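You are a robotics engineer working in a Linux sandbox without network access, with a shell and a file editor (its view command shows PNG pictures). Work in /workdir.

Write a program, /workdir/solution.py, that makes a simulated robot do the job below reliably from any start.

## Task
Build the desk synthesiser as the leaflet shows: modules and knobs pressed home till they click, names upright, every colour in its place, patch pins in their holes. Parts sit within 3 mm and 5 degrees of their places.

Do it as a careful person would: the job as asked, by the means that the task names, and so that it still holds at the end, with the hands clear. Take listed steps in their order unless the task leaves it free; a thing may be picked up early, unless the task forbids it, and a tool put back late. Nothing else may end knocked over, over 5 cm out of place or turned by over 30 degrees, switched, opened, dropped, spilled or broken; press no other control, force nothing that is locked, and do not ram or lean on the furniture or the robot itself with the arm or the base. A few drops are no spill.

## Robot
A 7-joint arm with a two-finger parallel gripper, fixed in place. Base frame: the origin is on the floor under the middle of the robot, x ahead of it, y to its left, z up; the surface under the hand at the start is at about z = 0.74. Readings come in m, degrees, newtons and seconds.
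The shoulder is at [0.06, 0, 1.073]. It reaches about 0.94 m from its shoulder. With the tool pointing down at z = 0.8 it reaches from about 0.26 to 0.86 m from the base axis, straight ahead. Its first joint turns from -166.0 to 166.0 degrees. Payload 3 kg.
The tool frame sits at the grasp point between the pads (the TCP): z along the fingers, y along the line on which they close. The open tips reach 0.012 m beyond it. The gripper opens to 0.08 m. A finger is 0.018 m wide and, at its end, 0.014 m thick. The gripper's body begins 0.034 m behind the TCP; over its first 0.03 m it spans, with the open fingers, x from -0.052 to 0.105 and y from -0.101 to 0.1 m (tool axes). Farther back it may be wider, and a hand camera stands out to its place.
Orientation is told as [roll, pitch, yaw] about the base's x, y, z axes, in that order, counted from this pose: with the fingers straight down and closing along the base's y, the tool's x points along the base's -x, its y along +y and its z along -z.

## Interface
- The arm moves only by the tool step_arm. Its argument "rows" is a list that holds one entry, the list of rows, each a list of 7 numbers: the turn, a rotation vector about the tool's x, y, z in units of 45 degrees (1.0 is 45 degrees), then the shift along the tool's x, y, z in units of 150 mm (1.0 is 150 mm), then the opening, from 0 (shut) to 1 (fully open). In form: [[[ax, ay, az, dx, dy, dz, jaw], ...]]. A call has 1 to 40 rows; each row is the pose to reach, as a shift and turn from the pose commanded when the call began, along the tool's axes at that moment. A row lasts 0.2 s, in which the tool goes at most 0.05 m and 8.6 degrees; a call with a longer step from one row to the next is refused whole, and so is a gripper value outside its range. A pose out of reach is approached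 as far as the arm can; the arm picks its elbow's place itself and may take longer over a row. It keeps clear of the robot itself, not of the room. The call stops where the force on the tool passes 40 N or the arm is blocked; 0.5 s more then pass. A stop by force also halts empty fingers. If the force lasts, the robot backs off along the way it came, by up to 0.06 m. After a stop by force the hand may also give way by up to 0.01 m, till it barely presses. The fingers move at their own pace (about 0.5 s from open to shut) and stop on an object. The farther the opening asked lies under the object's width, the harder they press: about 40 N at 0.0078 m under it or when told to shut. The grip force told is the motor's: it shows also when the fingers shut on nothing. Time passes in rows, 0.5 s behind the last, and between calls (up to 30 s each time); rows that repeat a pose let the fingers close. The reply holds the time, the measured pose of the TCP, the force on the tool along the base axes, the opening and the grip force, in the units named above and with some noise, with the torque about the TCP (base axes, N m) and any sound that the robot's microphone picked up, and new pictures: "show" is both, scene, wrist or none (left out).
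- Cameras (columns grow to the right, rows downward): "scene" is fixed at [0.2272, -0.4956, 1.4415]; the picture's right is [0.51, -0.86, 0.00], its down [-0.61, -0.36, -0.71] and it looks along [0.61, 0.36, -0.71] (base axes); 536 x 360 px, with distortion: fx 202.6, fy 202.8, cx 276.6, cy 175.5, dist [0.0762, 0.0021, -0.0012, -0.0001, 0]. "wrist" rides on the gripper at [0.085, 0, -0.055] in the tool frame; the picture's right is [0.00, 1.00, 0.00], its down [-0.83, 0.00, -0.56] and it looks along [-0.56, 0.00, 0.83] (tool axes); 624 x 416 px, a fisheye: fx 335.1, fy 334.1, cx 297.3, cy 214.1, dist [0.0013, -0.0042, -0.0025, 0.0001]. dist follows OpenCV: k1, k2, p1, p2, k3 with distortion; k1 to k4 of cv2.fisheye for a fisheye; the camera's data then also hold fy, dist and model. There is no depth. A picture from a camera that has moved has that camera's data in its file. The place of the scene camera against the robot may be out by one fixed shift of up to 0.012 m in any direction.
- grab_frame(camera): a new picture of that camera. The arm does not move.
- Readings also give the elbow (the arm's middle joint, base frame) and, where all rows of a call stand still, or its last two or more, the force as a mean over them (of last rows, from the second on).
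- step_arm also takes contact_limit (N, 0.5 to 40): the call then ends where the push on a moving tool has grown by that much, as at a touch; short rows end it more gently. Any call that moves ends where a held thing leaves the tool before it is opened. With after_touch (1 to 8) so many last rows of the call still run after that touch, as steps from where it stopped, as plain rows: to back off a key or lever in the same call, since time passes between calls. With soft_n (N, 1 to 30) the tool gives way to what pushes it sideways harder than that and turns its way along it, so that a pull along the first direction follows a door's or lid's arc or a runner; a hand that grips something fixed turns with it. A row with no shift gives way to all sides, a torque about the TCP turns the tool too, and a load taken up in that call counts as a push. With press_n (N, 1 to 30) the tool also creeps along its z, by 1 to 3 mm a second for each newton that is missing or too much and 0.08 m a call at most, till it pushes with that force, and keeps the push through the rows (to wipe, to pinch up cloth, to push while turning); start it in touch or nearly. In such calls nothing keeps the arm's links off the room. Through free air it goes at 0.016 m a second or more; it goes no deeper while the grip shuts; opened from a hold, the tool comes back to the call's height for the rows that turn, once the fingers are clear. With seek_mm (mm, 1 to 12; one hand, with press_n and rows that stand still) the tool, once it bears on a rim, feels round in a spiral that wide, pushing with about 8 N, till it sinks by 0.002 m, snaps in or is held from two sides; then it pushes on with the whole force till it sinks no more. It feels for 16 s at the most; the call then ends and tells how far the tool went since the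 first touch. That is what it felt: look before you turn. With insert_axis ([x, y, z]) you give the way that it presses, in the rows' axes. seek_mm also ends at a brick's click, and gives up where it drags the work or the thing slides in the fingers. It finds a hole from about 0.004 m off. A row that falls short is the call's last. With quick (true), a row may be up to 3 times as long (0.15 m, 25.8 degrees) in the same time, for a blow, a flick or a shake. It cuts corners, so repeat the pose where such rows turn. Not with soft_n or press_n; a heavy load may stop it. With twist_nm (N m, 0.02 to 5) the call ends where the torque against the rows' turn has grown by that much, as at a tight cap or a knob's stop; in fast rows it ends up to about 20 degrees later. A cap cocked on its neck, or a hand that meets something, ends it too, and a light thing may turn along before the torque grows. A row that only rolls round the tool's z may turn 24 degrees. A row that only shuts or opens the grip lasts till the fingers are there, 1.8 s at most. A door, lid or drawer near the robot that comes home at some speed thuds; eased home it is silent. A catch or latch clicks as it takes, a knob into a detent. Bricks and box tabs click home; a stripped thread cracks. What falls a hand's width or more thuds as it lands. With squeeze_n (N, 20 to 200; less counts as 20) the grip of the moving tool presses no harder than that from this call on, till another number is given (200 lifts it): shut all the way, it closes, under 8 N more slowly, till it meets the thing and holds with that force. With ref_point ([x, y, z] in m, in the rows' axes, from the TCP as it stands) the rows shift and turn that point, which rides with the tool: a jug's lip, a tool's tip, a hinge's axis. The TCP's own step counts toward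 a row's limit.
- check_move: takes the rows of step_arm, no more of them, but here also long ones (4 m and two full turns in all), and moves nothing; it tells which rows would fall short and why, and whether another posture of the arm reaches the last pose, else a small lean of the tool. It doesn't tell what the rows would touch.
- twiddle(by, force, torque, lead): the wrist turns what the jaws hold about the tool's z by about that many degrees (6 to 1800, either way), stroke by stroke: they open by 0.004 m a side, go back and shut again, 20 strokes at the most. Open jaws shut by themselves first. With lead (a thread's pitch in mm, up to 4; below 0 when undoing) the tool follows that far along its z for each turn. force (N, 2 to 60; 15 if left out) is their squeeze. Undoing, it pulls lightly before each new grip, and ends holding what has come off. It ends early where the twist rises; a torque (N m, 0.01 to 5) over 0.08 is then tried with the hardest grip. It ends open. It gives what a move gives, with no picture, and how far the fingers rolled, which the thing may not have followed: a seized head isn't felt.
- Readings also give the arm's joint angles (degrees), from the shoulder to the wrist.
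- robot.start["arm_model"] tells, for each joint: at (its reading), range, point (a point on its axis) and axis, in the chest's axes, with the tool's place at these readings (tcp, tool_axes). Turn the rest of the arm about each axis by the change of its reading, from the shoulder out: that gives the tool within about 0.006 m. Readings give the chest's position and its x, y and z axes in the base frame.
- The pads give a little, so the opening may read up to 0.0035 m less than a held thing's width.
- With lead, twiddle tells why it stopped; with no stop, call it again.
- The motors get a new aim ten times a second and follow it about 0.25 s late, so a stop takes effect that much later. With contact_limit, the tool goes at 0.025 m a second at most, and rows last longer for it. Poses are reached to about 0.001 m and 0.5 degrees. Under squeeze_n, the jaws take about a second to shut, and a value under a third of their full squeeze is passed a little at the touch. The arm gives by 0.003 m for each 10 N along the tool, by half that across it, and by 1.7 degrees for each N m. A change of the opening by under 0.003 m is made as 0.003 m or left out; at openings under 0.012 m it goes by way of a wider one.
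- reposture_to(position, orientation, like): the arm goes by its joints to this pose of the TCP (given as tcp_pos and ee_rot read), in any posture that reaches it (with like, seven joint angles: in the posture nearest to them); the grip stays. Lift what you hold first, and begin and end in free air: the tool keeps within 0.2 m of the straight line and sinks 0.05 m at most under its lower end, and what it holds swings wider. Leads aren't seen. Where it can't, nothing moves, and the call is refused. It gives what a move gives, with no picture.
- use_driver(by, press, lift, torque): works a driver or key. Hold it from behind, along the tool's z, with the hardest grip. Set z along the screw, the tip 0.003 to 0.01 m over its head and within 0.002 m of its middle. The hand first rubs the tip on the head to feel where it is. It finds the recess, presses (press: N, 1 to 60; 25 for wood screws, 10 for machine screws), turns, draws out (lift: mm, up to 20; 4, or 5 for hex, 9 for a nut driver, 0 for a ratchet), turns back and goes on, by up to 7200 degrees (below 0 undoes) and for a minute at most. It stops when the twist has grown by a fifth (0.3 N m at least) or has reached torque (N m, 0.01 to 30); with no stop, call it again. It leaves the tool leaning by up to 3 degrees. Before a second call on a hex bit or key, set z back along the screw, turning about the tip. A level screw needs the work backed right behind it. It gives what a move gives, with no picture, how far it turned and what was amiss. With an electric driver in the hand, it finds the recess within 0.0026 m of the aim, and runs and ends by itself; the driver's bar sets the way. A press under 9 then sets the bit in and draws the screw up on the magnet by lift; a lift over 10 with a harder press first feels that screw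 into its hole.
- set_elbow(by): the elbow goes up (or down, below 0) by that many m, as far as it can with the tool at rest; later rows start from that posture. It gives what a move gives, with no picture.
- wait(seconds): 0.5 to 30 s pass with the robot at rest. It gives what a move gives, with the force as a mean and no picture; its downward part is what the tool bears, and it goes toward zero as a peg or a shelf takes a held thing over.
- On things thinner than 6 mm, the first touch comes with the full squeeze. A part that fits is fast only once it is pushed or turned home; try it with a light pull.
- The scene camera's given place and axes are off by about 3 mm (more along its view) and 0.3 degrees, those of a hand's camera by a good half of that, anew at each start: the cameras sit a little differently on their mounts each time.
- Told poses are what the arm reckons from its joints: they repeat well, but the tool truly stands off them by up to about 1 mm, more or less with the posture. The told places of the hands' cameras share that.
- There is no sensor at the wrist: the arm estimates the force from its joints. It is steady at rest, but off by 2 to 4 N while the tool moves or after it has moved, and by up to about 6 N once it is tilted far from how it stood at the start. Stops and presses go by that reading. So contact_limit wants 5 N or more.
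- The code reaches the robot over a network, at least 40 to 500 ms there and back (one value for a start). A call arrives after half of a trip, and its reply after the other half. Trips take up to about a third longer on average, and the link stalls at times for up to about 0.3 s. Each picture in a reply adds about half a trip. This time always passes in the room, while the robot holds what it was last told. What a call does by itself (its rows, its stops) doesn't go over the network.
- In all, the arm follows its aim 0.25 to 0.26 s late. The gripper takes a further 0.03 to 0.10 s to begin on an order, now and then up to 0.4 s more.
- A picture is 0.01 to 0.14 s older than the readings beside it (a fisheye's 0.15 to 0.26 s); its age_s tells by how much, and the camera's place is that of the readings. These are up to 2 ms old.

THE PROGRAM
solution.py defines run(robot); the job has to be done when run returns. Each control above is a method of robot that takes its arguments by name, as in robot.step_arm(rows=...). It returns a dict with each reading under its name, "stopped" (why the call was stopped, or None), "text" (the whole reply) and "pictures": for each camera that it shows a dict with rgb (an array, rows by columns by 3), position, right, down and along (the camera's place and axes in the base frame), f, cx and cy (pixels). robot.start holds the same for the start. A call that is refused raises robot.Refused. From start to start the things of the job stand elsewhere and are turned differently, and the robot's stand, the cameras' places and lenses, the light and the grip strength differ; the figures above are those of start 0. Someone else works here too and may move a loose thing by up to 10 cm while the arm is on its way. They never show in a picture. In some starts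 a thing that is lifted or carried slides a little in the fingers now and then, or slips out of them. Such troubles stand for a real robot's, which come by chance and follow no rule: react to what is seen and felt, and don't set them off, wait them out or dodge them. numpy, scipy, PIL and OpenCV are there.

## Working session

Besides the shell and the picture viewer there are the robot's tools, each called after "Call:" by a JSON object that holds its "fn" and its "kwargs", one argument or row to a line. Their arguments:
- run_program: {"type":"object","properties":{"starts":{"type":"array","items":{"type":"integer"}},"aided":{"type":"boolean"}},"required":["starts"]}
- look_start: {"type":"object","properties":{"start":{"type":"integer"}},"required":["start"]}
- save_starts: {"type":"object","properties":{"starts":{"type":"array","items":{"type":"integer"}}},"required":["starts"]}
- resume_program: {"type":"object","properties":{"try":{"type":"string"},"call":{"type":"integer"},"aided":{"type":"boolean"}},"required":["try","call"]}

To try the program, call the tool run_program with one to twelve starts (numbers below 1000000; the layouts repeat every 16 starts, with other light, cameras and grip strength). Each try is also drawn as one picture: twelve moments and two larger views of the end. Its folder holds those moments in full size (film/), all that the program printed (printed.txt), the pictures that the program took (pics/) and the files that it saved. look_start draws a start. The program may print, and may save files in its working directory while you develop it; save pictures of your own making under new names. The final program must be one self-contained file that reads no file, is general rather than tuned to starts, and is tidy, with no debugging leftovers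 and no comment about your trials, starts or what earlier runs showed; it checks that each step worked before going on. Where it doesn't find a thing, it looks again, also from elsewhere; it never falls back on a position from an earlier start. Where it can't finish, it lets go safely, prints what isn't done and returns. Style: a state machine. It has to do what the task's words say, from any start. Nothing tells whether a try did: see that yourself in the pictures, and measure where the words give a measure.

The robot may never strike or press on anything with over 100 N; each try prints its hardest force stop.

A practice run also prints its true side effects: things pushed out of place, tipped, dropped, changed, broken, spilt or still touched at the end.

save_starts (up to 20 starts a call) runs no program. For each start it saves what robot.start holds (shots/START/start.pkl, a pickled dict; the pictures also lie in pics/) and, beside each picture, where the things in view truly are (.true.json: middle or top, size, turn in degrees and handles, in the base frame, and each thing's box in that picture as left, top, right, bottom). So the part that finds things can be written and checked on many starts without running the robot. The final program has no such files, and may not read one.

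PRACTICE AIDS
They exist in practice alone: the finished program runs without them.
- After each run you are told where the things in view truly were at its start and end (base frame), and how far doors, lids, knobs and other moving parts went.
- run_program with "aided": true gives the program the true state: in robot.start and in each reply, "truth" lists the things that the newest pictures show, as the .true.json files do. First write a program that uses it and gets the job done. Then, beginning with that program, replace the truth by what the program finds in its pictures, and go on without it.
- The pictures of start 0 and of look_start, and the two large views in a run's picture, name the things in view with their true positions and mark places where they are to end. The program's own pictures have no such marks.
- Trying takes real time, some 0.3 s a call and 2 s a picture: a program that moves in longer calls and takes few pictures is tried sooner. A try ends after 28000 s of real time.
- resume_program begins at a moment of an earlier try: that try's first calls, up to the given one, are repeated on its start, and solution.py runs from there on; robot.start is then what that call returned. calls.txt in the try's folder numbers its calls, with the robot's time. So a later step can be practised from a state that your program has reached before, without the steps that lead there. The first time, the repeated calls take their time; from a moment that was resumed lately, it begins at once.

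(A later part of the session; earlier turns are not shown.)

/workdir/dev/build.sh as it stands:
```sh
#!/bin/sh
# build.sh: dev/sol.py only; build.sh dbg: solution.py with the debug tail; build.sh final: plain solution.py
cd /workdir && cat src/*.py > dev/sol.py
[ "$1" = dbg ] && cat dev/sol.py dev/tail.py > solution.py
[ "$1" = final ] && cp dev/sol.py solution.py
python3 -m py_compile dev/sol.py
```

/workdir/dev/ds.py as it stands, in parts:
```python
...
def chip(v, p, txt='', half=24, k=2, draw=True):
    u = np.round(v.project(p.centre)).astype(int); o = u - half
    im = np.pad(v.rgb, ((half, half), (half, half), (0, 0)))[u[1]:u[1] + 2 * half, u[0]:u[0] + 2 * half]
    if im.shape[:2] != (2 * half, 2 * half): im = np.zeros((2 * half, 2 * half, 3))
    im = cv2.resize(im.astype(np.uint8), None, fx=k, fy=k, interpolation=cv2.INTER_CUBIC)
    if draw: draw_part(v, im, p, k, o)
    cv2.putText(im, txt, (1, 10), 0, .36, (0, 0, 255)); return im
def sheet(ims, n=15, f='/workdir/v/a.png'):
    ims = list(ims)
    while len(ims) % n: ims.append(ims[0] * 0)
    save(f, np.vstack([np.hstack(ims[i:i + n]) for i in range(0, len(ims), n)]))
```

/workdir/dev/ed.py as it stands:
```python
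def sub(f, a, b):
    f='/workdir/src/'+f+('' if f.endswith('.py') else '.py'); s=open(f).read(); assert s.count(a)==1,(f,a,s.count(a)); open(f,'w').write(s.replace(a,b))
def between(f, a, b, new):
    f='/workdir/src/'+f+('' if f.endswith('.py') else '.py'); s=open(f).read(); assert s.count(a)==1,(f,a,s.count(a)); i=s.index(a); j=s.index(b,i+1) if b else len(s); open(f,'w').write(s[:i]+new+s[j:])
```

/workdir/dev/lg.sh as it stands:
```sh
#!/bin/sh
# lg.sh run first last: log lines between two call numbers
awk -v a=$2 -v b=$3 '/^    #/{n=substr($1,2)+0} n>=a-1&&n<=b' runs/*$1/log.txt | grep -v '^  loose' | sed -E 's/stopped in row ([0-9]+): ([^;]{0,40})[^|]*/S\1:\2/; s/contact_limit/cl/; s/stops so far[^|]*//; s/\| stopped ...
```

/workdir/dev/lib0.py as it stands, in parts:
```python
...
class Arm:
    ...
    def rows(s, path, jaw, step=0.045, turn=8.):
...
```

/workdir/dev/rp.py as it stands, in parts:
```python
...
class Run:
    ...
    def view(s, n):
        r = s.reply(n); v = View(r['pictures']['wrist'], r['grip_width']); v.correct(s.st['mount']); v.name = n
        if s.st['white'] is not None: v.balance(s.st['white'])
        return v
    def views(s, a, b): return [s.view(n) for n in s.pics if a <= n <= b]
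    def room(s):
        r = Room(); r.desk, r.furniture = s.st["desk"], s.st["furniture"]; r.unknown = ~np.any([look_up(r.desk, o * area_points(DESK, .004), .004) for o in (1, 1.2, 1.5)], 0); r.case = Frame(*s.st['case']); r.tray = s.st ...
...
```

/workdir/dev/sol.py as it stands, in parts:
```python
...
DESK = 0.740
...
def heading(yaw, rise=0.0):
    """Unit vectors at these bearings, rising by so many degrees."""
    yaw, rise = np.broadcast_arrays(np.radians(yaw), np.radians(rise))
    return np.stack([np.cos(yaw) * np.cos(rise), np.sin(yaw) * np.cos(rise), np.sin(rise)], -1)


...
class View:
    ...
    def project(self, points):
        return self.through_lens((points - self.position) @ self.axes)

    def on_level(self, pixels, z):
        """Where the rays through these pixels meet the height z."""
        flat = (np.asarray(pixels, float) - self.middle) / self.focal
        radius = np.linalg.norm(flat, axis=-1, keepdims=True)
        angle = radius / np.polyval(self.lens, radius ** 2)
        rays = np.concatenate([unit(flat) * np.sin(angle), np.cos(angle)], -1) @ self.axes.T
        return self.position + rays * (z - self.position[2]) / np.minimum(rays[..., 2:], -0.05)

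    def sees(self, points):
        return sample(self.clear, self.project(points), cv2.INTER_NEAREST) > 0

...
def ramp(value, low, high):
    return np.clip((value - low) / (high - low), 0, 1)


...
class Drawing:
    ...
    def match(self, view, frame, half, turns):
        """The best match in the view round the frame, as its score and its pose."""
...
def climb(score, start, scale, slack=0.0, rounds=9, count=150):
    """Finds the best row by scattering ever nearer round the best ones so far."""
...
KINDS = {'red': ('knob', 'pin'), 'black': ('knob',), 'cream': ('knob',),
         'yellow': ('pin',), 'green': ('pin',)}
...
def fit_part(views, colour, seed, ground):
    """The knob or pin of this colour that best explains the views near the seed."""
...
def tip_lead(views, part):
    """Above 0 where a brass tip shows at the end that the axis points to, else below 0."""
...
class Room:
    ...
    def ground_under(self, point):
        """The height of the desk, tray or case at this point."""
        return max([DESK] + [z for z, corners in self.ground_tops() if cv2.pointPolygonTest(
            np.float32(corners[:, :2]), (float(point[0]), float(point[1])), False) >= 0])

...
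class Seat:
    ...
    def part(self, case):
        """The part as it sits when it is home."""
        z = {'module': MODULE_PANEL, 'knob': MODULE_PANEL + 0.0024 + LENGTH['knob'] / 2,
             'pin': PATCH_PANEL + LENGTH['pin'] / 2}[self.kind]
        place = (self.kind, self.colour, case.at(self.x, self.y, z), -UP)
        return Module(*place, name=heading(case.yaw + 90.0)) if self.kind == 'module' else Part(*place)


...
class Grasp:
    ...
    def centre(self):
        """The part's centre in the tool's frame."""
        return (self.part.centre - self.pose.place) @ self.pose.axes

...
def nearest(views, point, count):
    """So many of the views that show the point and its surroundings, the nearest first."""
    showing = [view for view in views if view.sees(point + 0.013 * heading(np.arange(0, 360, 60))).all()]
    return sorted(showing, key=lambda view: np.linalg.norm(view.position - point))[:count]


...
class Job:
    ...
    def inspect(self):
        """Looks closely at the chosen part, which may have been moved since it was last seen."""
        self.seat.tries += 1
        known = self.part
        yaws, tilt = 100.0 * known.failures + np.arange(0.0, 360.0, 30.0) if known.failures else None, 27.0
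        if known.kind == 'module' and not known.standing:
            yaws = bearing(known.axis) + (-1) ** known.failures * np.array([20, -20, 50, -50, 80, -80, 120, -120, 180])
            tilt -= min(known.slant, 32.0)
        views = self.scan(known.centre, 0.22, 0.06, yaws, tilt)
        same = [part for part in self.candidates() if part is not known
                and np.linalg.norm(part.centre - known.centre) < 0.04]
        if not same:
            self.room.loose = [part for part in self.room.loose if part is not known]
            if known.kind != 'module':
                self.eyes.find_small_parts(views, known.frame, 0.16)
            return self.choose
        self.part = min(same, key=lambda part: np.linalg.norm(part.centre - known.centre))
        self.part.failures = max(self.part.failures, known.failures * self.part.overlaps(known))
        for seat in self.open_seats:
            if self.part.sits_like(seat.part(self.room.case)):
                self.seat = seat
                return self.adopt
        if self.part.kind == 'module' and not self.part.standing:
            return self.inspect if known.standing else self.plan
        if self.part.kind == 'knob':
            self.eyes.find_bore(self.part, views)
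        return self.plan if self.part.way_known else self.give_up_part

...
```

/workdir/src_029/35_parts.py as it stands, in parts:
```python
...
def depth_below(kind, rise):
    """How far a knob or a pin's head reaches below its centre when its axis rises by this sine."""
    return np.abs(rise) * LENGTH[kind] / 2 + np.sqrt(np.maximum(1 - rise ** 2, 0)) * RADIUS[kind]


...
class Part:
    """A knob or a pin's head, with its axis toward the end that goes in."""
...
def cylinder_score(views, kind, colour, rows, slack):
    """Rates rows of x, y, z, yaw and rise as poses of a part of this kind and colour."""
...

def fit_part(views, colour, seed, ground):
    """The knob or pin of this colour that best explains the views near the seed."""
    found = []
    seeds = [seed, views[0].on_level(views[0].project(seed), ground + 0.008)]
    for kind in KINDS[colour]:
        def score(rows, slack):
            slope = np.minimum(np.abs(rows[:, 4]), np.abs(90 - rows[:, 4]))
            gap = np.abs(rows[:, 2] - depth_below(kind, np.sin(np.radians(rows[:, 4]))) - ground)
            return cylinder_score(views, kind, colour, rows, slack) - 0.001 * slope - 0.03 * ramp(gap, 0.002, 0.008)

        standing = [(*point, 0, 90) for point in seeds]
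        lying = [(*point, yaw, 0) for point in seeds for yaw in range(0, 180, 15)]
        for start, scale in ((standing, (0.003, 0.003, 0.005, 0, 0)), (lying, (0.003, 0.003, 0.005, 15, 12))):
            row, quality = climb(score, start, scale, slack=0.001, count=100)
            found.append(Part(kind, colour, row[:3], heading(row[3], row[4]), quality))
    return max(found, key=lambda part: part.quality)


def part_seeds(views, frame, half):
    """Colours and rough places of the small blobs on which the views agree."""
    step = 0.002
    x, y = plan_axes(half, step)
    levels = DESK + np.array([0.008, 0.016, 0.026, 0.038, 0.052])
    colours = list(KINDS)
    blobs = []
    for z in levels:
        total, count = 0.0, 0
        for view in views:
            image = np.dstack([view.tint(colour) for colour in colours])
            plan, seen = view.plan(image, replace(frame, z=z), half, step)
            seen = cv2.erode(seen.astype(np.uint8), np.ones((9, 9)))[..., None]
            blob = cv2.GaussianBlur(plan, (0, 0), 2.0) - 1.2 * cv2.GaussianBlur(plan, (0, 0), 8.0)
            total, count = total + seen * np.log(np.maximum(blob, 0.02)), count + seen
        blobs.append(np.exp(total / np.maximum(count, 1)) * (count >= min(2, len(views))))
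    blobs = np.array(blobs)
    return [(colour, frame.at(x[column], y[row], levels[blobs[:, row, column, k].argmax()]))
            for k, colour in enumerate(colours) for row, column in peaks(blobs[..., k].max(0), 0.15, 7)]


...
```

```bash
cd /workdir/dev && sh build.sh >/dev/null 2>&1; cd /workdir && sh dev/build.sh; cd dev; cat > a.py <<'E'
from rp import *
R=Run('030_start130'); room=R.room()
seed=np.array([0.8095,0.0612,0.746]); ims=[]
for a,b in [(253,254),(257,258),(260,261),(263,264),(267,268),(271,272)]:
    V=R.views(a,b)
    V=[v for v in V if v.sees(seed[None])[0]]
    if len(V)<2: print(a,'no'); continue
    out=[]
    for kind in ('knob','pin'):
        KINDS['red']=(kind,)
        p=fit_part(V,'red',seed,DESK); out.append(p)
        for v in V: ims.append(chip(v,p,f'{v.name} {kind} {p.quality:.2f}',half=40,k=3))
    print(a,[(p.kind,round(p.quality,3),p.centre.round(4),round(float(tip_lead(V,p)),2)) for p in out])
sheet(ims,4)
E
OMP_NUM_THREADS=1 python a.py; cd ..; sh dev/lg.sh 030_start130 251 272 150
```

```text
253 no
257 [('knob', 0.658, array([0.8089, 0.0609, 0.7473]), -0.41), ('pin', 0.72, array([0.8083, 0.0611, 0.7465]), -0.38)]
260 [('knob', 0.715, array([0.8095, 0.0613, 0.748 ]), -0.38), ('pin', 0.693, array([0.8094, 0.0612, 0.7486]), -0.4)]
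263 [('knob', 0.689, array([0.8095, 0.0616, 0.7452]), -0.34), ('pin', 0.691, array([0.8096, 0.0615, 0.7452]), -0.34)]
267 [('knob', 0.631, array([0.8095, 0.061 , 0.7476]), -0.39), ('pin', 0.687, array([0.8094, 0.0609, 0.745 ]), -0.47)]
271 [('knob', 0.687, array([0.8088, 0.061 , 0.7478]), -0.38), ('pin', 0.701, array([0.8088, 0.0608, 0.7473]), -0.38)]
    #250 step n3  t690 [0.4099, 0.2076, 0.8333] F[1.2, -0.3, 0.5] w0.0186  
  held off[-0.0003 -0.     -0.0005]
check [red pin in A1 try 1]
    #251 step n20  PIC t696 [0.4448, 0.2765, 0.9414] F[-0.2, 0.7, -0.7] w0.08  
    #252 set_ n0  t698 [0.445, 0.2763, 0.9411] F[0.2, 0.0, -0.2] w0.08  out of reach, approached as far as the arm can: row 1
    #253 step n1  PIC t699 [0.4449, 0.2763, 0.9412] F[0.3, 0.0, -0.3] w0.08  
  case [  0.4389   0.3037   0.78   237.6882] mount [-0.0001  0.0003  0.0014 -0.0011 -0.0011  0.0022]
choose [red pin in A1 try 1]
  part red pin [0.7479 0.2531 0.746 ] ax[-0.45  0.89  0.  ] q0.77 f0
search_again [red pin in C2 try 0]
    #254 step n16  PIC t703 [0.7218, 0.0762, 0.9275] F[0.8, -0.9, 0.4] w0.08  
    #255 set_ n0  t705 [0.7216, 0.0765, 0.9278] F[0.1, -0.7, -0.6] w0.08  out of reach, approached as far as the arm can: row 1
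    #256 step n1  PIC t706 [0.7216, 0.0764, 0.9277] F[-0.1, -0.9, -0.4] w0.08  
    #257 step n5  PIC t708 [0.5912, 0.1113, 0.9287] F[2.1, -0.7, 0.6] w0.08  
  tray [  0.6717   0.0553   0.749  314.9929]
choose [red pin in C2 try 0]
  part red pin [0.8095 0.0612 0.746 ] ax[-0.79 -0.62 -0.  ] q0.71 f0
inspect [red pin in C2 try 0]
    #258 step n10  PIC t712 [0.8318, 0.117, 0.8777] F[1.0, -0.9, -1.1] w0.08  
    #259 set_ n0  t714 [0.8319, 0.1168, 0.8781] F[2.0, -2.1, -0.6] w0.08  out of reach, approached as far as the arm can: row 1
    #260 step n1  PIC t715 [0.8319, 0.117, 0.8779] F[2.0, -1.9, -0.6] w0.08  
    #261 step n4  PIC t717 [0.754, 0.0388, 0.8774] F[0.9, -1.4, 0.6] w0.08  
  part red pin [0.8095 0.0612 0.746 ] ax[-0.79 -0.62 -0.  ] q0.71 f0
choose [red pin in C2 try 1]
  part red pin [0.8095 0.0612 0.746 ] ax[-0.79 -0.62 -0.  ] q0.71 f0
search_again [red pin in C2 try 1]
    #262 step n4  PIC t720 [0.6861, 0.093, 0.9288] F[-0.8, -2.4, -0.7] w0.08  
    #263 step n5  PIC t722 [0.618, -0.0241, 0.9296] F[2.6, -1.0, -0.4] w0.08  
    #264 step n9  PIC t726 [0.7916, 0.199, 0.9282] F[0.8, -1.7, -0.4] w0.08  
    #265 set_ n0  t727 [0.7916, 0.1988, 0.9282] F[1.0, -1.1, -0.7] w0.08  out of reach, approached as far as the arm can: row 1
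    #266 step n1  PIC t728 [0.7916, 0.1988, 0.9283] F[1.0, -1.4, -1.1] w0.08  
    #267 step n5  PIC t730 [0.724, 0.0813, 0.9291] F[1.4, -0.2, 0.4] w0.08  
  tray [  0.6717   0.0553   0.749  314.9929]
choose [red pin in C2 try 1]
  part red pin [0.809  0.0607 0.746 ] ax[-0.75 -0.66 -0.  ] q0.72 f0
inspect [red pin in C2 try 1]
    #268 step n6  PIC t734 [0.8454, 0.1085, 0.877] F[0.7, -1.0, 0.6] w0.08  
    #269 set_ n0  t735 [0.8454, 0.1084, 0.877] F[1.7, -1.1, 1.3] w0.08  out of reach, approached as far as the arm can: row 1
    #270 step n1  PIC t736 [0.8454, 0.1084, 0.877] F[1.7, -1.1, 1.2] w0.08  
    #271 step n4  PIC t738 [0.7495, 0.0529, 0.8772] F[1.0, -0.2, 0.0] w0.08  
  part red pin [0.809  0.0607 0.746 ] ax[-0.75 -0.66 -0.  ] q0.72 f0
choose [red pin in C2 try 2]
  part red pin [0.809  0.0607 0.746 ] ax[-0.75 -0.66 -0.  ] q0.72 f0
search_again [red pin in C2 try 2]
    #272 step n28  PIC t746 [0.6366, 0.0368, 0.9289] F[1.3, -0.2, -2.6] w0.08  
```

View /workdir/v/a.png

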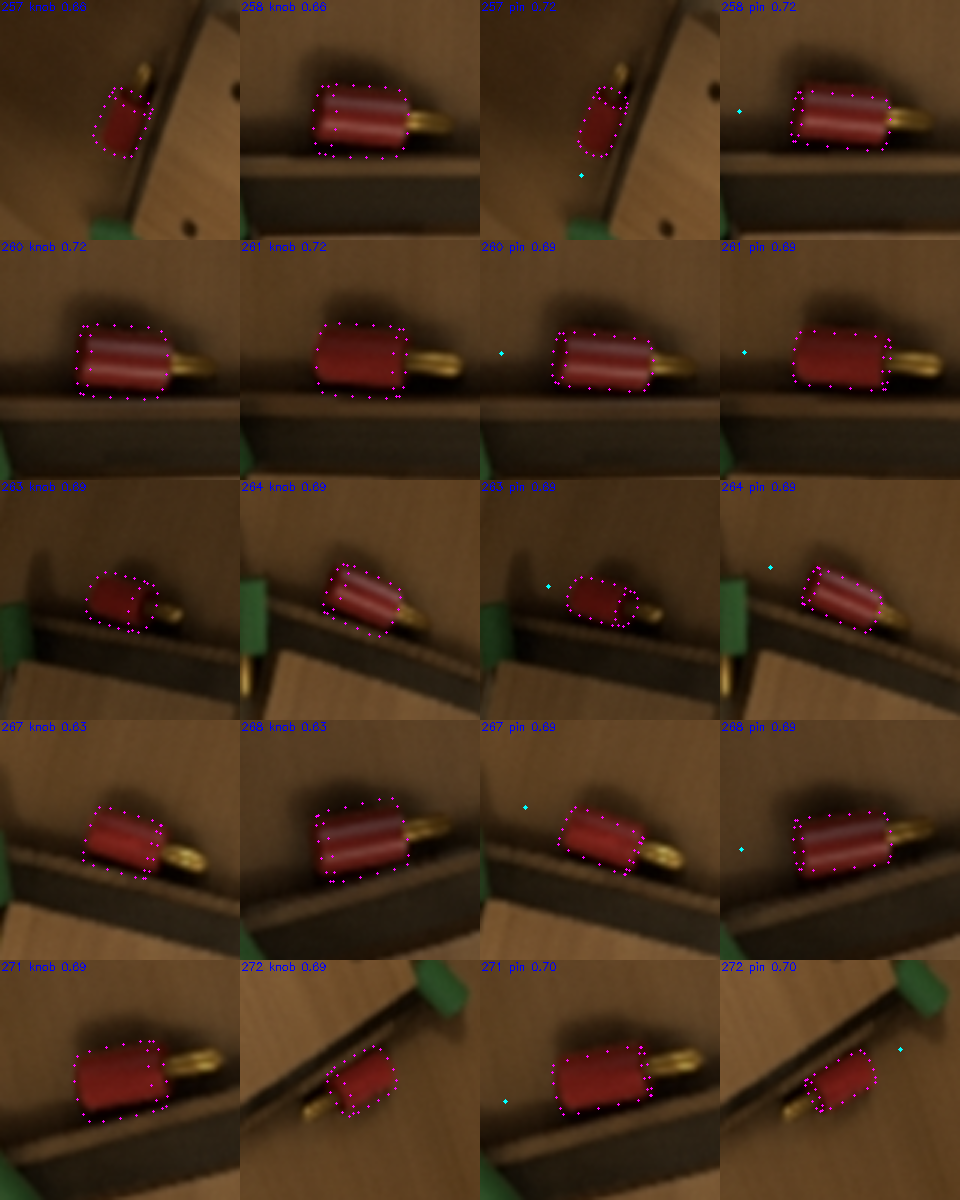

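```bash
cd /workdir/dev && cat > t_kind.py <<'E'
from rp import *
import re
from multiprocessing import Pool
import sol
def sections(R):
    L=open(R.d+'log.txt').read().split('\n'); out=[]; i=0
    for i,l in enumerate(L):
        if l.startswith('inspect ['):
            pics=[]; j=i+1
            while j<len(L) and L[j].startswith(' '):
                m=re.match(r'    #(\d+) (\w+).*PIC',L[j])
                if m: pics.append(int(m[1]))
                if m is None and re.match(r'    #\d+ set_',L[j]) and pics: pics.pop()
                m2=re.match(r'  part (\w+) (knob|pin) \[(.*?)\] ax\[(.*?)\]',L[j])
                if m2:
                    nxt=[x.split()[0] for x in L[j+1:j+200] if x and not x.startswith(' ')][:3]
                    if nxt[:2]==['plan','grip'] and nxt[2] in('insert','set_down') and len(pics)>=2:
                        out.append((m2[1],m2[2],np.array(m2[3].split(),float),np.array(m2[4].split(),float),pics[:2]))
                j+=1
    return out
def one(st):
    try: R=Run(st); room=R.room()
    except Exception: return []
    res=[]
    for col,kind,c,ax,pics in sections(R):
        lying=abs(ax[2])<.9
        if not(col=='red' or kind=='knob' and lying): continue
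        V=[R.view(n) for n in pics]
        if not all(v.sees(c[None])[0] for v in V): continue
        fits={}
        for k in('knob','pin'):
            old=KINDS[col]; KINDS[col]=(k,); fits[k]=fit_part(V,col,c,room.ground_under(c)); KINDS[col]=old
        p=fits['pin']
        res.append((st,col,kind,lying,pics,fits['knob'].quality,p.quality,p.standing,abs(tip_lead(V,p)),fits['knob'].standing))
    return res
if __name__=='__main__':
    runs=sorted(os.path.basename(d[:-1]) for d in glob.glob('/workdir/runs/0*/') if os.path.exists(d+'state.pkl') and os.path.basename(d[:-1])>'020')
    res=sum(Pool(2).map(one,runs,1),[]); pickle.dump(res,open('/tmp/kind.pkl','wb'))
    for kind in('knob','pin'):
        for lying in(False,True):
            S=[r for r in res if r[2]==kind and r[3]==lying]
            if not S: continue
            d=np.array([r[6]-r[5] for r in S]); t=np.array([r[8]*(not r[7]) for r in S])
            print(kind,'lying' if lying else 'standing',len(S),'pin-knob',np.percentile(d,[0,5,50,95,100]).round(2),'tip',np.percentile(t,[0,5,50,95,100]).round(2),'comb',np.percentile(d+.3*t,[0,5,50,95,100]).round(2))
E
time OMP_NUM_THREADS=1 python t_kind.py
```

```text
knob standing 216 pin-knob [-0.29 -0.28 -0.23 -0.17 -0.05] tip [0.   0.   0.   0.06 0.47] comb [-0.29 -0.28 -0.23 -0.16  0.06]
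knob lying 48 pin-knob [-0.2  -0.19 -0.13 -0.03  0.02] tip [0.   0.   0.03 0.13 0.16] comb [-0.19 -0.18 -0.11 -0.01  0.04]
pin standing 17 pin-knob [0.23 0.25 0.29 0.31 0.32] tip [0. 0. 0. 0. 0.] comb [0.23 0.25 0.29 0.31 0.32]
pin lying 270 pin-knob [0.   0.14 0.22 0.26 0.28] tip [0.28 0.36 0.49 0.58 0.64] comb [0.12 0.27 0.36 0.42 0.47]
real	0m41.197s
user	1m18.808s
sys	0m0.761s
```

```bash
cd /workdir/dev && cat > a.py <<'E'
from ed import *
import re
s=open('/workdir/src/35_parts.py').read()
a=s.index('def fit_part('); b=s.index('def part_seeds(')
s=s[:a]+'''def fit_part(views, colour, seed, ground):
    """The knob or pin of this colour that best explains the views near the seed."""
    def fit(kind, starts, scale):
        def score(rows, slack):
            slope = np.minimum(np.abs(rows[:, 4]), np.abs(90 - rows[:, 4]))
            gap = np.abs(rows[:, 2] - depth_below(kind, np.sin(np.radians(rows[:, 4]))) - ground)
            return cylinder_score(views, kind, colour, rows, slack) - 0.001 * slope - 0.03 * ramp(gap, 0.002, 0.008)

        row, quality = climb(score, starts, scale, slack=0.001, count=100)
        return Part(kind, colour, row[:3], heading(row[3], row[4]), quality)

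    def with_tip(part):
        return part.quality + (0.5 * abs(tip_lead(views, part)) if part.kind == 'pin' else 0.1)

    seeds = [seed, views[0].on_level(views[0].project(seed), ground + 0.008)]
    on_end = [(*point, 0, 90) for point in seeds]
    on_side = [(*point, yaw, 0) for point in seeds for yaw in range(0, 180, 15)]
    standing = [fit(kind, on_end, (0.003, 0.003, 0.005, 0, 0)) for kind in KINDS[colour]]
    lying = [fit(kind, on_side, (0.003, 0.003, 0.005, 15, 12)) for kind in KINDS[colour]]
    return max(*standing, max(lying, key=with_tip), key=lambda part: part.quality)


'''+s[b:]
open('/workdir/src/35_parts.py','w').write(s)
sub('50_job','''        known = self.part
        yaws, tilt = 100.0 * known.failures + np.arange(0.0, 360.0, 30.0) if known.failures else None, 27.0
''','''        known = self.part
        setbacks = known.failures + self.seat.tries // 4
        yaws, tilt = 100.0 * setbacks + np.arange(0.0, 360.0, 30.0) if setbacks else None, 27.0
''')
E
python a.py && cd .. && sh dev/build.sh && cd dev && cat > t_kind2.py <<'E'
from t_kind import *
def one(st):
    try: R=Run(st); room=R.room()
    except Exception: return []
    res=[]
    for col,kind,c,ax,pics in sections(R):
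        lying=abs(ax[2])<.9
        if not(col=='red' or kind=='knob' and lying): continue
        V=[R.view(n) for n in pics]
        if not all(v.sees(c[None])[0] for v in V): continue
        old=KINDS[col]; KINDS[col]=('knob','pin'); p=fit_part(V,col,c,room.ground_under(c)); KINDS[col]=old
        res.append((st,col,kind,lying,pics,p.kind,not p.standing))
    return res
if __name__=='__main__':
    R=Run('030_start130'); seed=np.array([0.8095,0.0612,0.746])
    for a,b in [(256,257),(260,261),(266,267),(270,271),(22,27)]:
        V=nearest(R.views(a,b),seed,3); p=fit_part(V,'red',seed,DESK); print(a,p.kind,round(p.quality,2),end=' | ')
    runs=sorted(os.path.basename(d[:-1]) for d in glob.glob('/workdir/runs/0*/') if os.path.exists(d+'state.pkl') and os.path.basename(d[:-1])>'020')
    res=sum(Pool(2).map(one,runs,1),[]); print(len(res),[r for r in res if r[2]!=r[5] or r[3]!=r[6]])
E
OMP_NUM_THREADS=1 python t_kind2.py
```

```text
256 pin 0.71 | 260 pin 0.69 | 266 pin 0.72 | 270 pin 0.69 | Traceback (most recent call last):
  File "/workdir/dev/t_kind2.py", line 17, in <module>
    V=nearest(R.views(a,b),seed,3); p=fit_part(V,'red',seed,DESK); print(a,p.kind,round(p.quality,2),end=' | ')
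                                      ~~~~~~~~^^^^^^^^^^^^^^^^^^^
  File "/workdir/dev/sol.py", line 1052, in fit_part
    seeds = [seed, views[0].on_level(views[0].project(seed), ground + 0.008)]
                   ~~~~~^^^
IndexError: list index out of range
```

```bash
cd /workdir/dev && sed -i 's/(22,27)/(16,28)/' t_kind2.py && OMP_NUM_THREADS=1 python t_kind2.py; cd ..; cat src/20_arm.py
```

```text
256 pin 0.71 | 260 pin 0.69 | 266 pin 0.72 | 270 pin 0.69 | 

# ----------------------------------------------------------------------------------- the arm

@dataclass
class Pose:
    """The tool's place, yaw, tilt and bank."""
    place: np.ndarray
    yaw: float
    tilt: float
    bank: float = 0.0

    @property
    def axes(self):
        return tool_axes(self.yaw, self.tilt, self.bank)

    def moved(self, shift):
        return replace(self, place=self.place + shift)

    def resembles(self, other):
        return (np.linalg.norm(self.place - other.place) < 0.012 and abs(wrap(self.yaw - other.yaw)) < 20
                and abs(self.tilt - other.tilt) < 12)

    def at_height(self, z):
        return replace(self, place=np.append(self.place[:2], z))


class Kinematics:
    """The arm as seven turns about the axes given in the arm model."""

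    def __init__(self, start):
        model = start['arm_model']
        origin, chest = np.array(start['chest position']), np.array(start['chest axes']).T
        self.zero = np.radians(model['at'])
        self.limits = np.radians(model['range']).T
        self.points = origin + np.array(model['point']) @ chest.T
        self.axes = unit(np.array(model['axis']) @ chest.T)
        self.tcp = origin + chest @ np.array(model['tcp'])
        self.tool = Rotation.from_matrix(chest @ np.array(model['tool_axes']).T).as_matrix()
        self.shoulder = self.points[0]

    def azimuth(self, places):
        return bearing(places - self.shoulder)

    def radius(self, places):
        return np.linalg.norm((places - self.shoulder)[..., :2], axis=-1)

    def roll(self, places, yaws):
        """About the last joint's angle for this yaw of the tool."""
        middle = np.degrees(self.limits[:, 6].mean())
        return middle + wrap(self.azimuth(places) - yaws - middle)

    def forward(self, joints):
        """Tool place, tool axes, joint points and joint axes for a batch of postures."""
        turn, shift = np.tile(np.eye(3), (len(joints), 1, 1)), np.zeros((len(joints), 3))
        points, axes = np.empty((2, len(joints), 7, 3))
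        for i, axis in enumerate(self.axes):
            points[:, i], axes[:, i] = turn @ self.points[i] + shift, turn @ axis
            turn = turn @ Rotation.from_rotvec(np.outer(joints[:, i] - self.zero[i], axis)).as_matrix()
            shift = points[:, i] - turn @ self.points[i]
        return turn @ self.tcp + shift, turn @ self.tool, points, axes

    def links(self, joints):
        """For each posture, the middles of balls that stand for the wrist and the forearm."""
        tcp, axes, points, pivots = self.forward(joints)
        wrist, side, back = points[:, 5], pivots[:, 5], unit(points[:, 3] - points[:, 5])
        balls = [tcp - length * axes[:, :, 2] for length in (0.15, 0.21, 0.27)]
        balls += [wrist + aside * side + behind * back for aside, behind in (
            (-0.01, 0.0), (0.04, 0.0), (0.085, 0.0), (0.065, 0.07), (0.055, 0.14), (0.02, 0.21), (0.0, 0.3))]
        return np.stack(balls, 1)

    def solve(self, places, axes, joints, steps=25):
        """Postures for these tool poses near the given ones, and the degrees they have to spare."""
        for step in range(steps + 1):
            at, now, points, pivots = self.forward(joints)
            turn = Rotation.from_matrix(axes @ now.transpose(0, 2, 1)).as_rotvec()
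            miss = np.concatenate([places - at, 0.25 * turn], 1)
            size = np.linalg.norm(miss, axis=1)
            if step == steps or size.max() < 2e-4:
                break
            rates = np.concatenate([np.cross(pivots, at[:, None] - points), 0.25 * pivots], 2)
            damped = rates.transpose(0, 2, 1) @ rates + (1e-4 + 0.1 * size ** 2)[:, None, None] * np.eye(6)
            joints = np.clip(joints + (rates @ np.linalg.solve(damped, miss[..., None]))[..., 0], *self.limits)
        spare = np.degrees(np.minimum(joints - self.limits[0], self.limits[1] - joints).min(1))
        spare = np.minimum(spare, np.degrees(joints[:, 3]) - STRAIGHT_ELBOW)
        return joints, np.where(size < 1e-3, spare, -1.0)

    def posture(self, places, axes):
        """Postures with the elbow up for these tool poses, and the degrees they have to spare."""
        seeds = np.tile([0.0, 25.0, 0.0, 110.0, 0.0, 45.0, 0.0], (len(places), 1))
        seeds[:, 0], seeds[:, 6] = self.azimuth(places), self.roll(places, tool_angles(axes)[0])
        return self.solve(places, axes, np.clip(np.radians(seeds), *self.limits))

    def posture_for(self, pose):
        return self.posture(pose.place[None], pose.axes[None])[0][0]

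    def follow(self, joints, poses):
        """The postures in which the arm runs through these poses from this one; None if it can't."""
        postures = [joints[None]]
        for pose in poses:
            after, spare = self.solve(pose.place[None], pose.axes[None], postures[-1], steps=8)
            if spare[0] < 1.0 or np.abs(after - postures[-1]).max() > 0.6:
                return None
            postures.append(after)
        return np.concatenate(postures)


class Slipped(Exception):
    """The held thing has left the fingers."""


class Hindered(Exception):
    """A move could not be made as planned."""


class Arm:
    """Moves the tool in the base frame and keeps the latest readings."""

    def __init__(self, robot):
        self.robot = robot
        self.kinematics = Kinematics(robot.start)
        self.reply = robot.start
        self.opening = FULL_OPENING
        self.gentle = False
        self.held_width = None
        self.clicks = self.pops = 0

    @property
    def place(self):
        return np.array(self.reply['tcp_pos'])

    @property
    def axes(self):
        return Rotation.from_euler('xyz', self.reply['ee_rot'], degrees=True).as_matrix() @ tool_axes(0.0, 0.0)

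    @property
    def pose(self):
        return Pose(self.place, *tool_angles(self.axes))

    @property
    def joints(self):
        return np.radians(self.reply['joint angles'])

    @property
    def width(self):
        return self.reply['grip_width']

    def call(self, control, **arguments):
        """Uses one of the robot's controls, listens for latches and notices a lost hold."""
        try:
            self.reply = control(**arguments)
        except self.robot.Refused as refusal:
            raise Hindered(str(refusal)) from None
        sounds = ' '.join(text for text in self.reply['text'].split('\n') if text.startswith('heard'))
        self.pops += sounds.count('pop')
        self.clicks += sounds.count('snap') + sounds.count('click') - sounds.count('pop')
        if self.held_width and (self.width < 0.004 or 'left the tool' in (self.reply['stopped'] or '')):
            self.held_width = None
            raise Slipped()

    def send(self, steps, show='none', **options):
        """One call of step_arm with these turns and shifts; whether it ran to its end."""
        rows = [[*map(float, step), self.opening / FULL_OPENING] for step in steps]
        squeeze = 20 if self.gentle and not self.opening else 200
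        self.call(self.robot.step_arm, rows=[rows], show=show, squeeze_n=squeeze, **options)
        return not self.reply['stopped'] and 'out of reach' not in self.reply['text']

    def run(self, poses, show='none', **options):
        """Runs through poses that lie a row apart; whether the tool came to the last."""
        for first in range(0, len(poses), 40):
            place, axes = self.place, self.axes
            steps = [np.append(Rotation.from_matrix(axes.T @ pose.axes).as_rotvec() / (np.pi / 4),
                               (pose.place - place) @ axes / 0.15) for pose in poses[first:first + 40]]
            if not self.send(steps, show if first + 40 >= len(poses) else 'none', **options):
                return False
        return True

    def go(self, goal, step=0.02, **options):
        """Goes straight to a pose nearby."""
        start = self.pose
        goal = replace(goal, yaw=start.yaw + wrap(goal.yaw - start.yaw))
        return self.run(line(start, goal, step), **options)

    def feel_to(self, goal):
        """Goes slowly to the pose, or as far as the first touch; the height that is still missing."""
        self.go(goal, step=0.005, contact_limit=8.0)
        return self.place[2] - goal.place[2]

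    def rise(self, height):
        return self.go(self.pose.moved(height * UP), step=0.012)

    def rest(self, rows=1, **options):
        return self.send(np.zeros((rows, 6)), **options)

    def open_to(self, opening):
        self.held_width = None
        self.opening = min(opening, FULL_OPENING)
        self.rest(2)

    def shut(self, gentle=False):
        self.opening, self.gentle = 0.0, gentle
        self.rest(3)

    def press(self, force, rows=6, **options):
        """Presses straight down and then takes most of the load off again; whether nothing ended the call early."""
        unstopped = self.rest(rows, press_n=force, insert_axis=[float(-z) for z in self.axes[2]], **options)
        self.ease()
        return unstopped

    def seek(self):
        """Feels round for the opening under the held thing; False where the spiral runs out without one."""
        self.ease()
        start = self.place
        return not self.press(10.0, rows=3, seek_mm=5) or np.linalg.norm((self.place - start)[:2]) < 0.004

    def ease(self):
        excess = self.reply['wrist_force'][2] - 6.0
        if excess > 4.0:
            self.send([np.append(np.zeros(3), 0.00022 * excess * self.axes[2] / 0.15)])

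    def elbow_sags(self):
        """Whether the elbow has wandered from the place over the arm that the plans count on."""
        postures = np.array([self.joints, self.kinematics.posture_for(self.pose)])
        now, planned = self.kinematics.forward(postures)[2][:, 3]
        return np.linalg.norm(now - planned) > 0.035 and now[2] < planned[2] - 0.002

    def lift_elbow(self):
        self.call(self.robot.set_elbow, by=0.3)

    def reposture(self, goal):
        """Goes to the pose by the joints, into the posture with the elbow up."""
        angles = Rotation.from_matrix(goal.axes @ tool_axes(0.0, 0.0)).as_euler('xyz', degrees=True)
        self.call(self.robot.reposture_to, position=goal.place.tolist(), orientation=angles.tolist(),
                  like=np.degrees(self.kinematics.posture_for(goal)).tolist())


def line(start, goal, step):
    """Poses a row apart from start to goal."""
    shift, angles = goal.place - start.place, np.array([start.yaw, start.tilt, start.bank])
    turn = (goal.yaw, goal.tilt, goal.bank) - angles
    count = max(1, math.ceil(np.linalg.norm(shift) / step), math.ceil(np.linalg.norm(turn) / 7.5))
    return [Pose(start.place + share * shift, *(angles + share * turn)) for share in np.arange(1, count + 1) / count]Traceback (most recent call last):
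  File "/workdir/dev/t_kind2.py", line 17, in <module>
    V=nearest(R.views(a,b),seed,3); p=fit_part(V,'red',seed,DESK); print(a,p.kind,round(p.quality,2),end=' | ')
                                      ~~~~~~~~^^^^^^^^^^^^^^^^^^^
  File "/workdir/dev/sol.py", line 1052, in fit_part
    seeds = [seed, views[0].on_level(views[0].project(seed), ground + 0.008)]
                   ~~~~~^^^
IndexError: list index out of range
```

```bash
cd /workdir && cat src/45_plan.py
```

```text
# ---------------------------------------------------------------------------------- planning

TILTS = np.array([-32, -24, -16, -8, 0, 8, 16, 24, 32, 40, 45, 50], float)
TILT_RANGE = (-47.0, 59.0)
LEAST_HOLD = 0.15
SPARE_DEGREES = 7.0
PIN_SHORTFALL = 0.004


@dataclass(eq=False)
class Seat:
    """A place in the case's frame and the part that belongs there."""
    name: str
    kind: str
    colour: str
    x: float
    y: float
    base: 'Seat' = None
    tries: int = 0

    def part(self, case):
        """The part as it sits when it is home."""
        z = {'module': MODULE_PANEL, 'knob': MODULE_PANEL + 0.0024 + LENGTH['knob'] / 2,
             'pin': PATCH_PANEL + LENGTH['pin'] / 2}[self.kind]
        place = (self.kind, self.colour, case.at(self.x, self.y, z), -UP)
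        return Module(*place, name=heading(case.yaw + 90.0)) if self.kind == 'module' else Part(*place)


@dataclass
class Grasp:
    """A tool pose on a part; once it is held, offset tells how far off that pose the fingers closed."""
    pose: Pose
    opening: float
    width: float
    part: Part
    value: float
    offset: np.ndarray = None

    @cached_property
    def centre(self):
        """The part's centre in the tool's frame."""
        return (self.part.centre - self.pose.place) @ self.pose.axes

    @cached_property
    def axis(self):
        """The part's axis in the tool's frame."""
        return self.part.axis @ self.pose.axes

    @property
    def lean(self):
        """The tilt of the tool at which the part's axis points straight down."""
        return -math.degrees(math.atan2(self.axis[0], self.axis[2]))


def hold(part, places, axes, endwise):
    """How well the pads would cover the part, from 0 to 1, for each tool pose."""
    if part.kind == 'module':
        stations = -np.linspace(0.002, TAB_HEIGHT, 14)
    else:
        stations = np.arange(0.0005 - LENGTH[part.kind] / 2, LENGTH[part.kind] / 2, 0.001)
    x, _, z = np.moveaxis((part.centre + np.outer(stations, part.axis) - places[:, None]) @ axes, -1, 0)
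    depth = np.minimum(0.009 - np.abs(x), np.minimum(0.012 - z, z + 0.008))
    if endwise and part.kind != 'module':
        return 0.6 * ramp(depth.min(1), 0.0005, 0.005)
    return np.minimum(1.0, np.clip(depth, 0, 0.004).sum(1) / 0.048) * (0.6 if endwise else 1.0)


def tab_grips(module):
    """The ways to close on a module's tab, across it or end to end."""
    ways = []
    for turn, endwise in ((0, False), (180, False), (90, True), (270, True)):
        closing = module.axes @ heading(turn)
        yaw, square, bank = tool_angles(np.column_stack([np.cross(closing, module.axis), closing, module.axis]))
        least, most = (-88, 88) if endwise else (-32, 50)
        leans = np.append(TILTS - square, 0.0)
        leans = leans[(leans >= least) & (leans <= most) & (np.abs(square + leans) < 55)]
        if abs(bank) < 40 and module.slant < 97:
            ways.append((lattice(yaw, square + leans, bank), 2 * TAB_HALF[int(endwise)],
                         module.centre - 0.003 * module.axis, endwise))
    return ways


def grips(part, skew):
    """The ways to close on a part: the tool's angles, the width, where the tips end, whether end to end."""
    if part.kind == 'module':
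        return tab_grips(part)
    base = np.append(part.centre[:2], part.foot + (0.004 if part.standing else 0.0007))
    if part.standing:
        return [(lattice(np.arange(0, 360, 15), TILTS, 0.0), 2 * RADIUS[part.kind], base, False)]
    tip = TIP_LENGTH if part.kind == 'pin' else 0.0
    angles = lattice(part.frame.yaw + skew + np.array([0.0, 180.0]), TILTS, 0.0)
    return [(angles, 2 * RADIUS[part.kind], base, False),
            (angles + (90, 0, 0), LENGTH[part.kind] + tip, base + tip / 2 * part.axis * (1, 1, 0), True)]


class Planner:
    """Chooses how to take a part and where to bring it, for one state of the room."""

    def __init__(self, kinematics, room, without=None):
        self.kinematics, self.room = kinematics, room
        self.relief = Relief(room, without)

    def comfort(self, places, axes):
        """From 0 to 1 with the arm's ease in these poses, less for doubts; -inf where it can't."""
        joints, spare = self.kinematics.posture(places, axes)
        headroom = self.relief.headroom(self.kinematics.links(joints))
        doubt = self.relief.doubt(places, axes)
        ease = ramp(spare, 0, 20) - np.sqrt(ramp(doubt, 0, 0.3)) - ramp(headroom, 0.03, 0.005)
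        return np.where((spare > SPARE_DEGREES) & (headroom > 0.005), ease, -np.inf)

    def grasps(self, part, skew=0.0, step=0.0016):
        """The workable grasps of a part; closing jaws square it by the skew."""
        found, module = [], part.kind == 'module'
        upright, normal = module or part.standing, -part.axis if module else UP
        for angles, width, base, endwise in grips(part, skew):
            squaring = Rotation.from_euler('z', 0.0 if endwise else skew, degrees=True)
            squared = replace(part, axis=squaring.apply(part.axis))
            shifts = np.arange(-0.016, 0.0161, step)
            angles = np.repeat(angles, len(shifts), 0)
            axes = tool_axes(*angles.T)
            x, _, z = (normal @ axes).T
            places = (base + np.resize(shifts, len(axes))[:, None] * np.cross(axes[:, :, 1], normal)
                      + np.outer(0.009 * np.abs(x) - 0.012 * z, normal))
            ideal = hold(squared, places, axes, endwise).reshape(-1, len(shifts))
            keep = (ideal > np.maximum(LEAST_HOLD, 0.85 * upright * ideal.max(1, keepdims=True))).ravel()
            comfort = np.full(len(keep), -np.inf)
            if keep.any():
                comfort[keep] = self.comfort(places[keep], axes[keep])
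            angles, axes, places, comfort = (a[np.isfinite(comfort)] for a in (angles, axes, places, comfort))
            up = heading(angles[:, 0] + 90.0, angles[:, 2] + 90.0)
            lean = np.degrees(np.arccos(np.clip(-axes[:, :, 2] @ normal, -1, 1)))
            for play, bonus in ((0.007 if module and endwise else 0.010, 0.15), (0.005, 0.0)) if len(axes) else ():
                opening = width + play + (0.0 if endwise else 0.00035 * abs(skew))
                lows = [self.relief.lowest(places, axes, opening, width, margin) for margin in (0.001, 0.003)]
                tight, roomy = (places + np.maximum(low - places[:, 2], 0)[:, None] * up / up[:, 2:] for low in lows)
                firm, safe = (hold(squared, raised, axes, endwise) for raised in (tight, roomy))
                off_centre = np.linalg.norm(np.cross(part.centre - tight, axes[:, :, 2]), axis=1)
                value = (np.sqrt(firm) + np.sqrt(safe) + bonus + 0.5 * comfort - np.abs(angles[:, 1:]) @ (0.003, 0.01)
                         - upright * (10 * off_centre + 0.01 * lean) - 0.02 * abs(skew))
                found += [Grasp(Pose(tight[i], *angles[i]), opening, width, squared, value[i])
                          for i in np.flatnonzero(firm > LEAST_HOLD)]
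        return found

    def skewed_grasps(self, part):
        """Further grasps of a hemmed-in part, some of them square to the tray or the case."""
        squares = [(frame.yaw - part.frame.yaw + 45.0) % 90.0 - 45.0 for frame in (self.room.tray, self.room.case)]
        return [grasp for skew in (-24.0, -12.0, 12.0, 24.0, *squares) if abs(skew) <= 24.0
                for grasp in self.grasps(part, skew, step=0.0008)]

    def fitting(self, grasp, home, slack=0.0):
        """The best tool pose that has the held part at its home, and its worth, -inf for none."""
        tilt = np.clip(grasp.lean, *TILT_RANGE)
        if abs(grasp.axis[1]) > 0.2 or abs(grasp.lean - tilt) > slack:
            return None, -np.inf
        yaws = self.room.case.yaw + np.arange(0.0, 360.0, 15.0)
        if home.kind == 'module':
            name = tool_axes(0.0, grasp.lean) @ (grasp.part.name @ grasp.pose.axes)
            yaws = np.array([home.frame.yaw - bearing(name)])
        axes = tool_axes(yaws, tilt)
        places = home.centre - axes @ grasp.centre
        tight, roomy = (places[:, 2] - self.relief.lowest(places, axes, grasp.width + play, grasp.width, margin)
                        for play, margin in ((0.005, 0.002), (0.008, 0.004)))
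        allowed = PIN_SHORTFALL if home.kind == 'pin' else 0.0
        places[:, 2] -= np.clip(tight, -allowed, 0.0)
        worth = 0.5 * self.comfort(places, axes) + 0.5 * ramp(roomy, -0.006, 0.002)
        worth = np.where(tight >= -allowed, worth - 0.0002 * np.abs(wrap(yaws - grasp.pose.yaw)), -np.inf)
        best = worth.argmax()
        return Pose(places[best], yaws[best], tilt), worth[best]

    def direct(self, grasps, home):
        """The best grasp with which the part can go straight home, and the tool's pose there."""
        best, best_value, worths = (None, None), -np.inf, {}
        for grasp in grasps:
            hang = (round(grasp.pose.yaw) if home.kind == 'module' else 0, round(grasp.lean),
                    *np.round(grasp.centre / 0.001))
            if grasp.value + worths.get(hang, 1.0) > best_value:
                pose, worths[hang] = self.fitting(grasp, home)
                if grasp.value + worths[hang] > best_value:
                    best, best_value = (grasp, pose), grasp.value + worths[hang]
        return best

    def touching(self, point, yaw):
        """The easiest tool pose near this yaw that has the shut fingertips on the point."""
        turns, tilts = lattice(np.arange(-180.0, 180.0, 30.0), (0.0, -16.0, 16.0)).T
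        axes = tool_axes(yaw + turns, tilts)
        places = point - lowest_edges(axes)
        best = (self.comfort(places, axes) - 0.02 * np.abs(tilts) - 0.001 * np.abs(turns)).argmax()
        return Pose(places[best], yaw + turns[best], tilts[best])

    def spots(self):
        """Free level places on the tray and on the desk beside it, the roomiest first."""
        room = self.room
        flat = lattice(np.arange(-0.06, 0.25, 0.02), np.arange(-0.12, 0.03, 0.02))
        flat[:, 0] *= np.sign(room.tray.local(room.case.at())[0])
        points = spread(room.tray.row, flat)
        points[:, 2] = [room.ground_under(point) for point in points]
        free = self.relief.height(points, 0.028) < points[:, 2] + 0.001
        points = points[free & room.on_desk(points, -0.048) & (points[:, 2] < RIM)]
        space = sum(self.relief.height(points, margin) < points[:, 2] + 0.004 for margin in (0.04, 0.06, 0.075))
        reach = np.abs(self.kinematics.radius(points) - 0.55)
        return points[np.argsort(-space - 1.5 * (points[:, 2] > DESK) + 10 * reach)]

    def berthing(self, grasp):
        """Like resting, for a module: level, in a free place where a module has lain before."""
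        options = []
        for berth in self.room.berths:
            if self.relief.height(berth.bulk(), 0.004).max() < berth.foot + 0.002:
                for way in (1, -1):
                    lying = replace(berth, colour=grasp.part.colour, name=way * berth.name)
                    pose, worth = self.fitting(grasp, lying, slack=30.0)
                    if np.isfinite(worth):
                        far = np.linalg.norm(pose.place - grasp.pose.place)
                        options.append((pose, lying, 1.0 - worth + far + abs(grasp.lean - pose.tilt) / 30))
        return min(options, key=lambda option: option[2], default=None)

    def resting(self, grasp):
        """The best tool pose in which to put the held part down for a better grasp; or None.

        Gives the pose, the part as it will lie, and the cost of what is then still to do.
        """
        part = grasp.part
        if part.kind == 'module':
            return self.berthing(grasp)
        tilts = np.arange(-34.0, 51.0, 2.0)
        rises = np.degrees(np.arcsin(np.clip((tool_axes(0.0, tilts) @ grasp.axis)[:, 2], -1, 1)))
        attitudes = [(0.0, 0.5, 28.0), (90.0, 2.0, 3.0)] + [(-90.0, 0.0, 5.0)] * (part.kind == 'knob')
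        costs = np.array([np.where(np.abs(rises - rise) <= slack, cost + np.abs(rises - rise) / 40, np.inf)
                          for rise, cost, slack in attitudes]) + np.abs(tilts) / 400
        attitude, index = np.unravel_index(costs.argmin(), costs.shape)
        spots = self.spots()[:12]
        if not np.isfinite(costs.min()) or not len(spots):
            return None
        rise, below = attitudes[attitude][0], depth_below(part.kind, math.sin(math.radians(rises[index])))
        which, yaws = lattice(np.arange(len(spots)), np.arange(0.0, 360.0, 20.0)).T
        ground, tilts = spots[which.astype(int)], np.full(len(yaws), tilts[index])
        axes = tool_axes(yaws, tilts)
        places = ground + (below + 0.0007) * UP - axes @ grasp.centre
        fall = np.maximum(0, self.relief.lowest(places, axes, grasp.width + 0.008, grasp.width, 0.003) - places[:, 2])
        places[:, 2] += fall
        worth = np.where(fall < 0.006, 0.5 * self.comfort(places, axes) - 100 * fall - 0.03 * which, -np.inf)
        directions = heading(bearing(axes @ grasp.axis), rise)
        centres = ground + (RADIUS[part.kind] if rise == 0 else LENGTH[part.kind] / 2) * UP
        if rise == 0:
            next_places = ground + 0.0165 * UP - 0.005 * directions
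            next_axes, *turned = (tool_axes(bearing(directions) + turn, 50.0) for turn in (180, 172, 188))
            blocked = np.max([self.relief.lowest(next_places, axes, 0.03, 0.012, 0.004) for axes in turned], 0)
            worth += np.maximum(self.comfort(next_places, next_axes), -3)
            worth -= 100 * np.maximum(blocked - next_places[:, 2], 0)
        best = worth.argmax()
        if not np.isfinite(worth[best]):
            return None
        lying = replace(part, centre=centres[best], axis=directions[best])
        return Pose(places[best], yaws[best], tilts[best]), lying, costs.min()

    def indirect(self, grasps):
        """The best of these grasps with which the part can be put down elsewhere; or None."""
        best, best_value, tried = None, -np.inf, {}
        for grasp in grasps:
            if grasp.value <= best_value or len(tried) >= 12:
                break
            hang = (round(grasp.lean / 4), round(grasp.axis[1]), grasp.width)
            if hang not in tried:
                tried[hang] = self.resting(grasp)
            if tried[hang] and grasp.value - tried[hang][2] > best_value:
                best, best_value = grasp, grasp.value - tried[hang][2]
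        return best

    def nudging(self, part):
        """Where to set the fingertips and how to shift them so that the part lies better; or None."""
        return self.toppling(part) if part.kind == 'module' else self.rolling(part)

    def rolling(self, part):
        """A pose of the shut fingertips on a lying part, and the shift that rolls it into the open."""
        along, crown = float(bearing(part.axis)), part.centre + RADIUS[part.kind] * UP
        way, yaws, tilts, behind = lattice((-90.0, 90.0), (along, along + 180.0), TILTS[np.abs(TILTS) < 35],
                                           np.arange(0.004, 0.0201, 0.002)).T
        sides, axes = heading(along + way), tool_axes(yaws, tilts)
        steps = np.arange(0.0, 0.04, 0.002)
        ahead = part.centre + (RADIUS[part.kind] + steps)[:, None] * sides[:, None]
        open_way = np.cumprod(self.relief.height(ahead, 0.004) < part.foot + 0.005, 1).sum(1) * 0.002
        rolled = np.minimum(behind - 0.002, open_way)
        places, shifts = crown + (0.014 - behind)[:, None] * sides - lowest_edges(axes), 2 * rolled[:, None] * sides
        clear = np.all([self.relief.lowest(places + share * shifts, axes, 0.0, 0.0, 0.001) < places[:, 2]
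                        for share in (0.0, 0.5, 1.0)], 0)
        worth = 100 * rolled + 50 * open_way + 0.5 * self.comfort(places, axes) - 0.01 * np.abs(tilts)
        worth[~clear | (rolled < 0.002)] = -np.inf
        best = worth.argmax()
        return (Pose(places[best], yaws[best], tilts[best]), shifts[best]) if np.isfinite(worth[best]) else None

    def toppling(self, module):
        """A pose of the open fingertips before an overturned module, and the shift that tips it back."""
        along, top = module.frame.yaw, module.bulk()[:, 2].max()
        way = heading(along + 90.0) * math.copysign(1, heading(along + 90.0) @ module.axis)
        yaws, tilts, depths, gaps = lattice((along - 90.0, along + 90.0), TILTS[np.abs(TILTS) < 35],
                                            (0.013, 0.010, 0.007, 0.004), (0.035, 0.024, 0.016, 0.011, 0.007)).T
        axes = tool_axes(yaws, tilts)
        places = np.append(module.centre[:2], top) - np.outer(gaps, way) - np.outer(depths, UP) - lowest_edges(axes)
        shifts = np.outer(gaps + 0.028, way)
        stages = [(Relief(self.room), 0.0)] + [(self.relief, share) for share in (0.25, 0.5, 0.75, 1.0)]
        clear = np.all([relief.lowest(places + share * shifts, axes, FULL_OPENING, FULL_OPENING, 0.002) < places[:, 2]
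                        for relief, share in stages], 0)
        worth = 0.5 * self.comfort(places, axes) + 10 * np.sqrt(depths) + 3 * gaps - 0.004 * np.abs(tilts)
        worth[~clear] = -np.inf
        best = worth.argmax()
        return (Pose(places[best], yaws[best], tilts[best]), shifts[best]) if np.isfinite(worth[best]) else None
```

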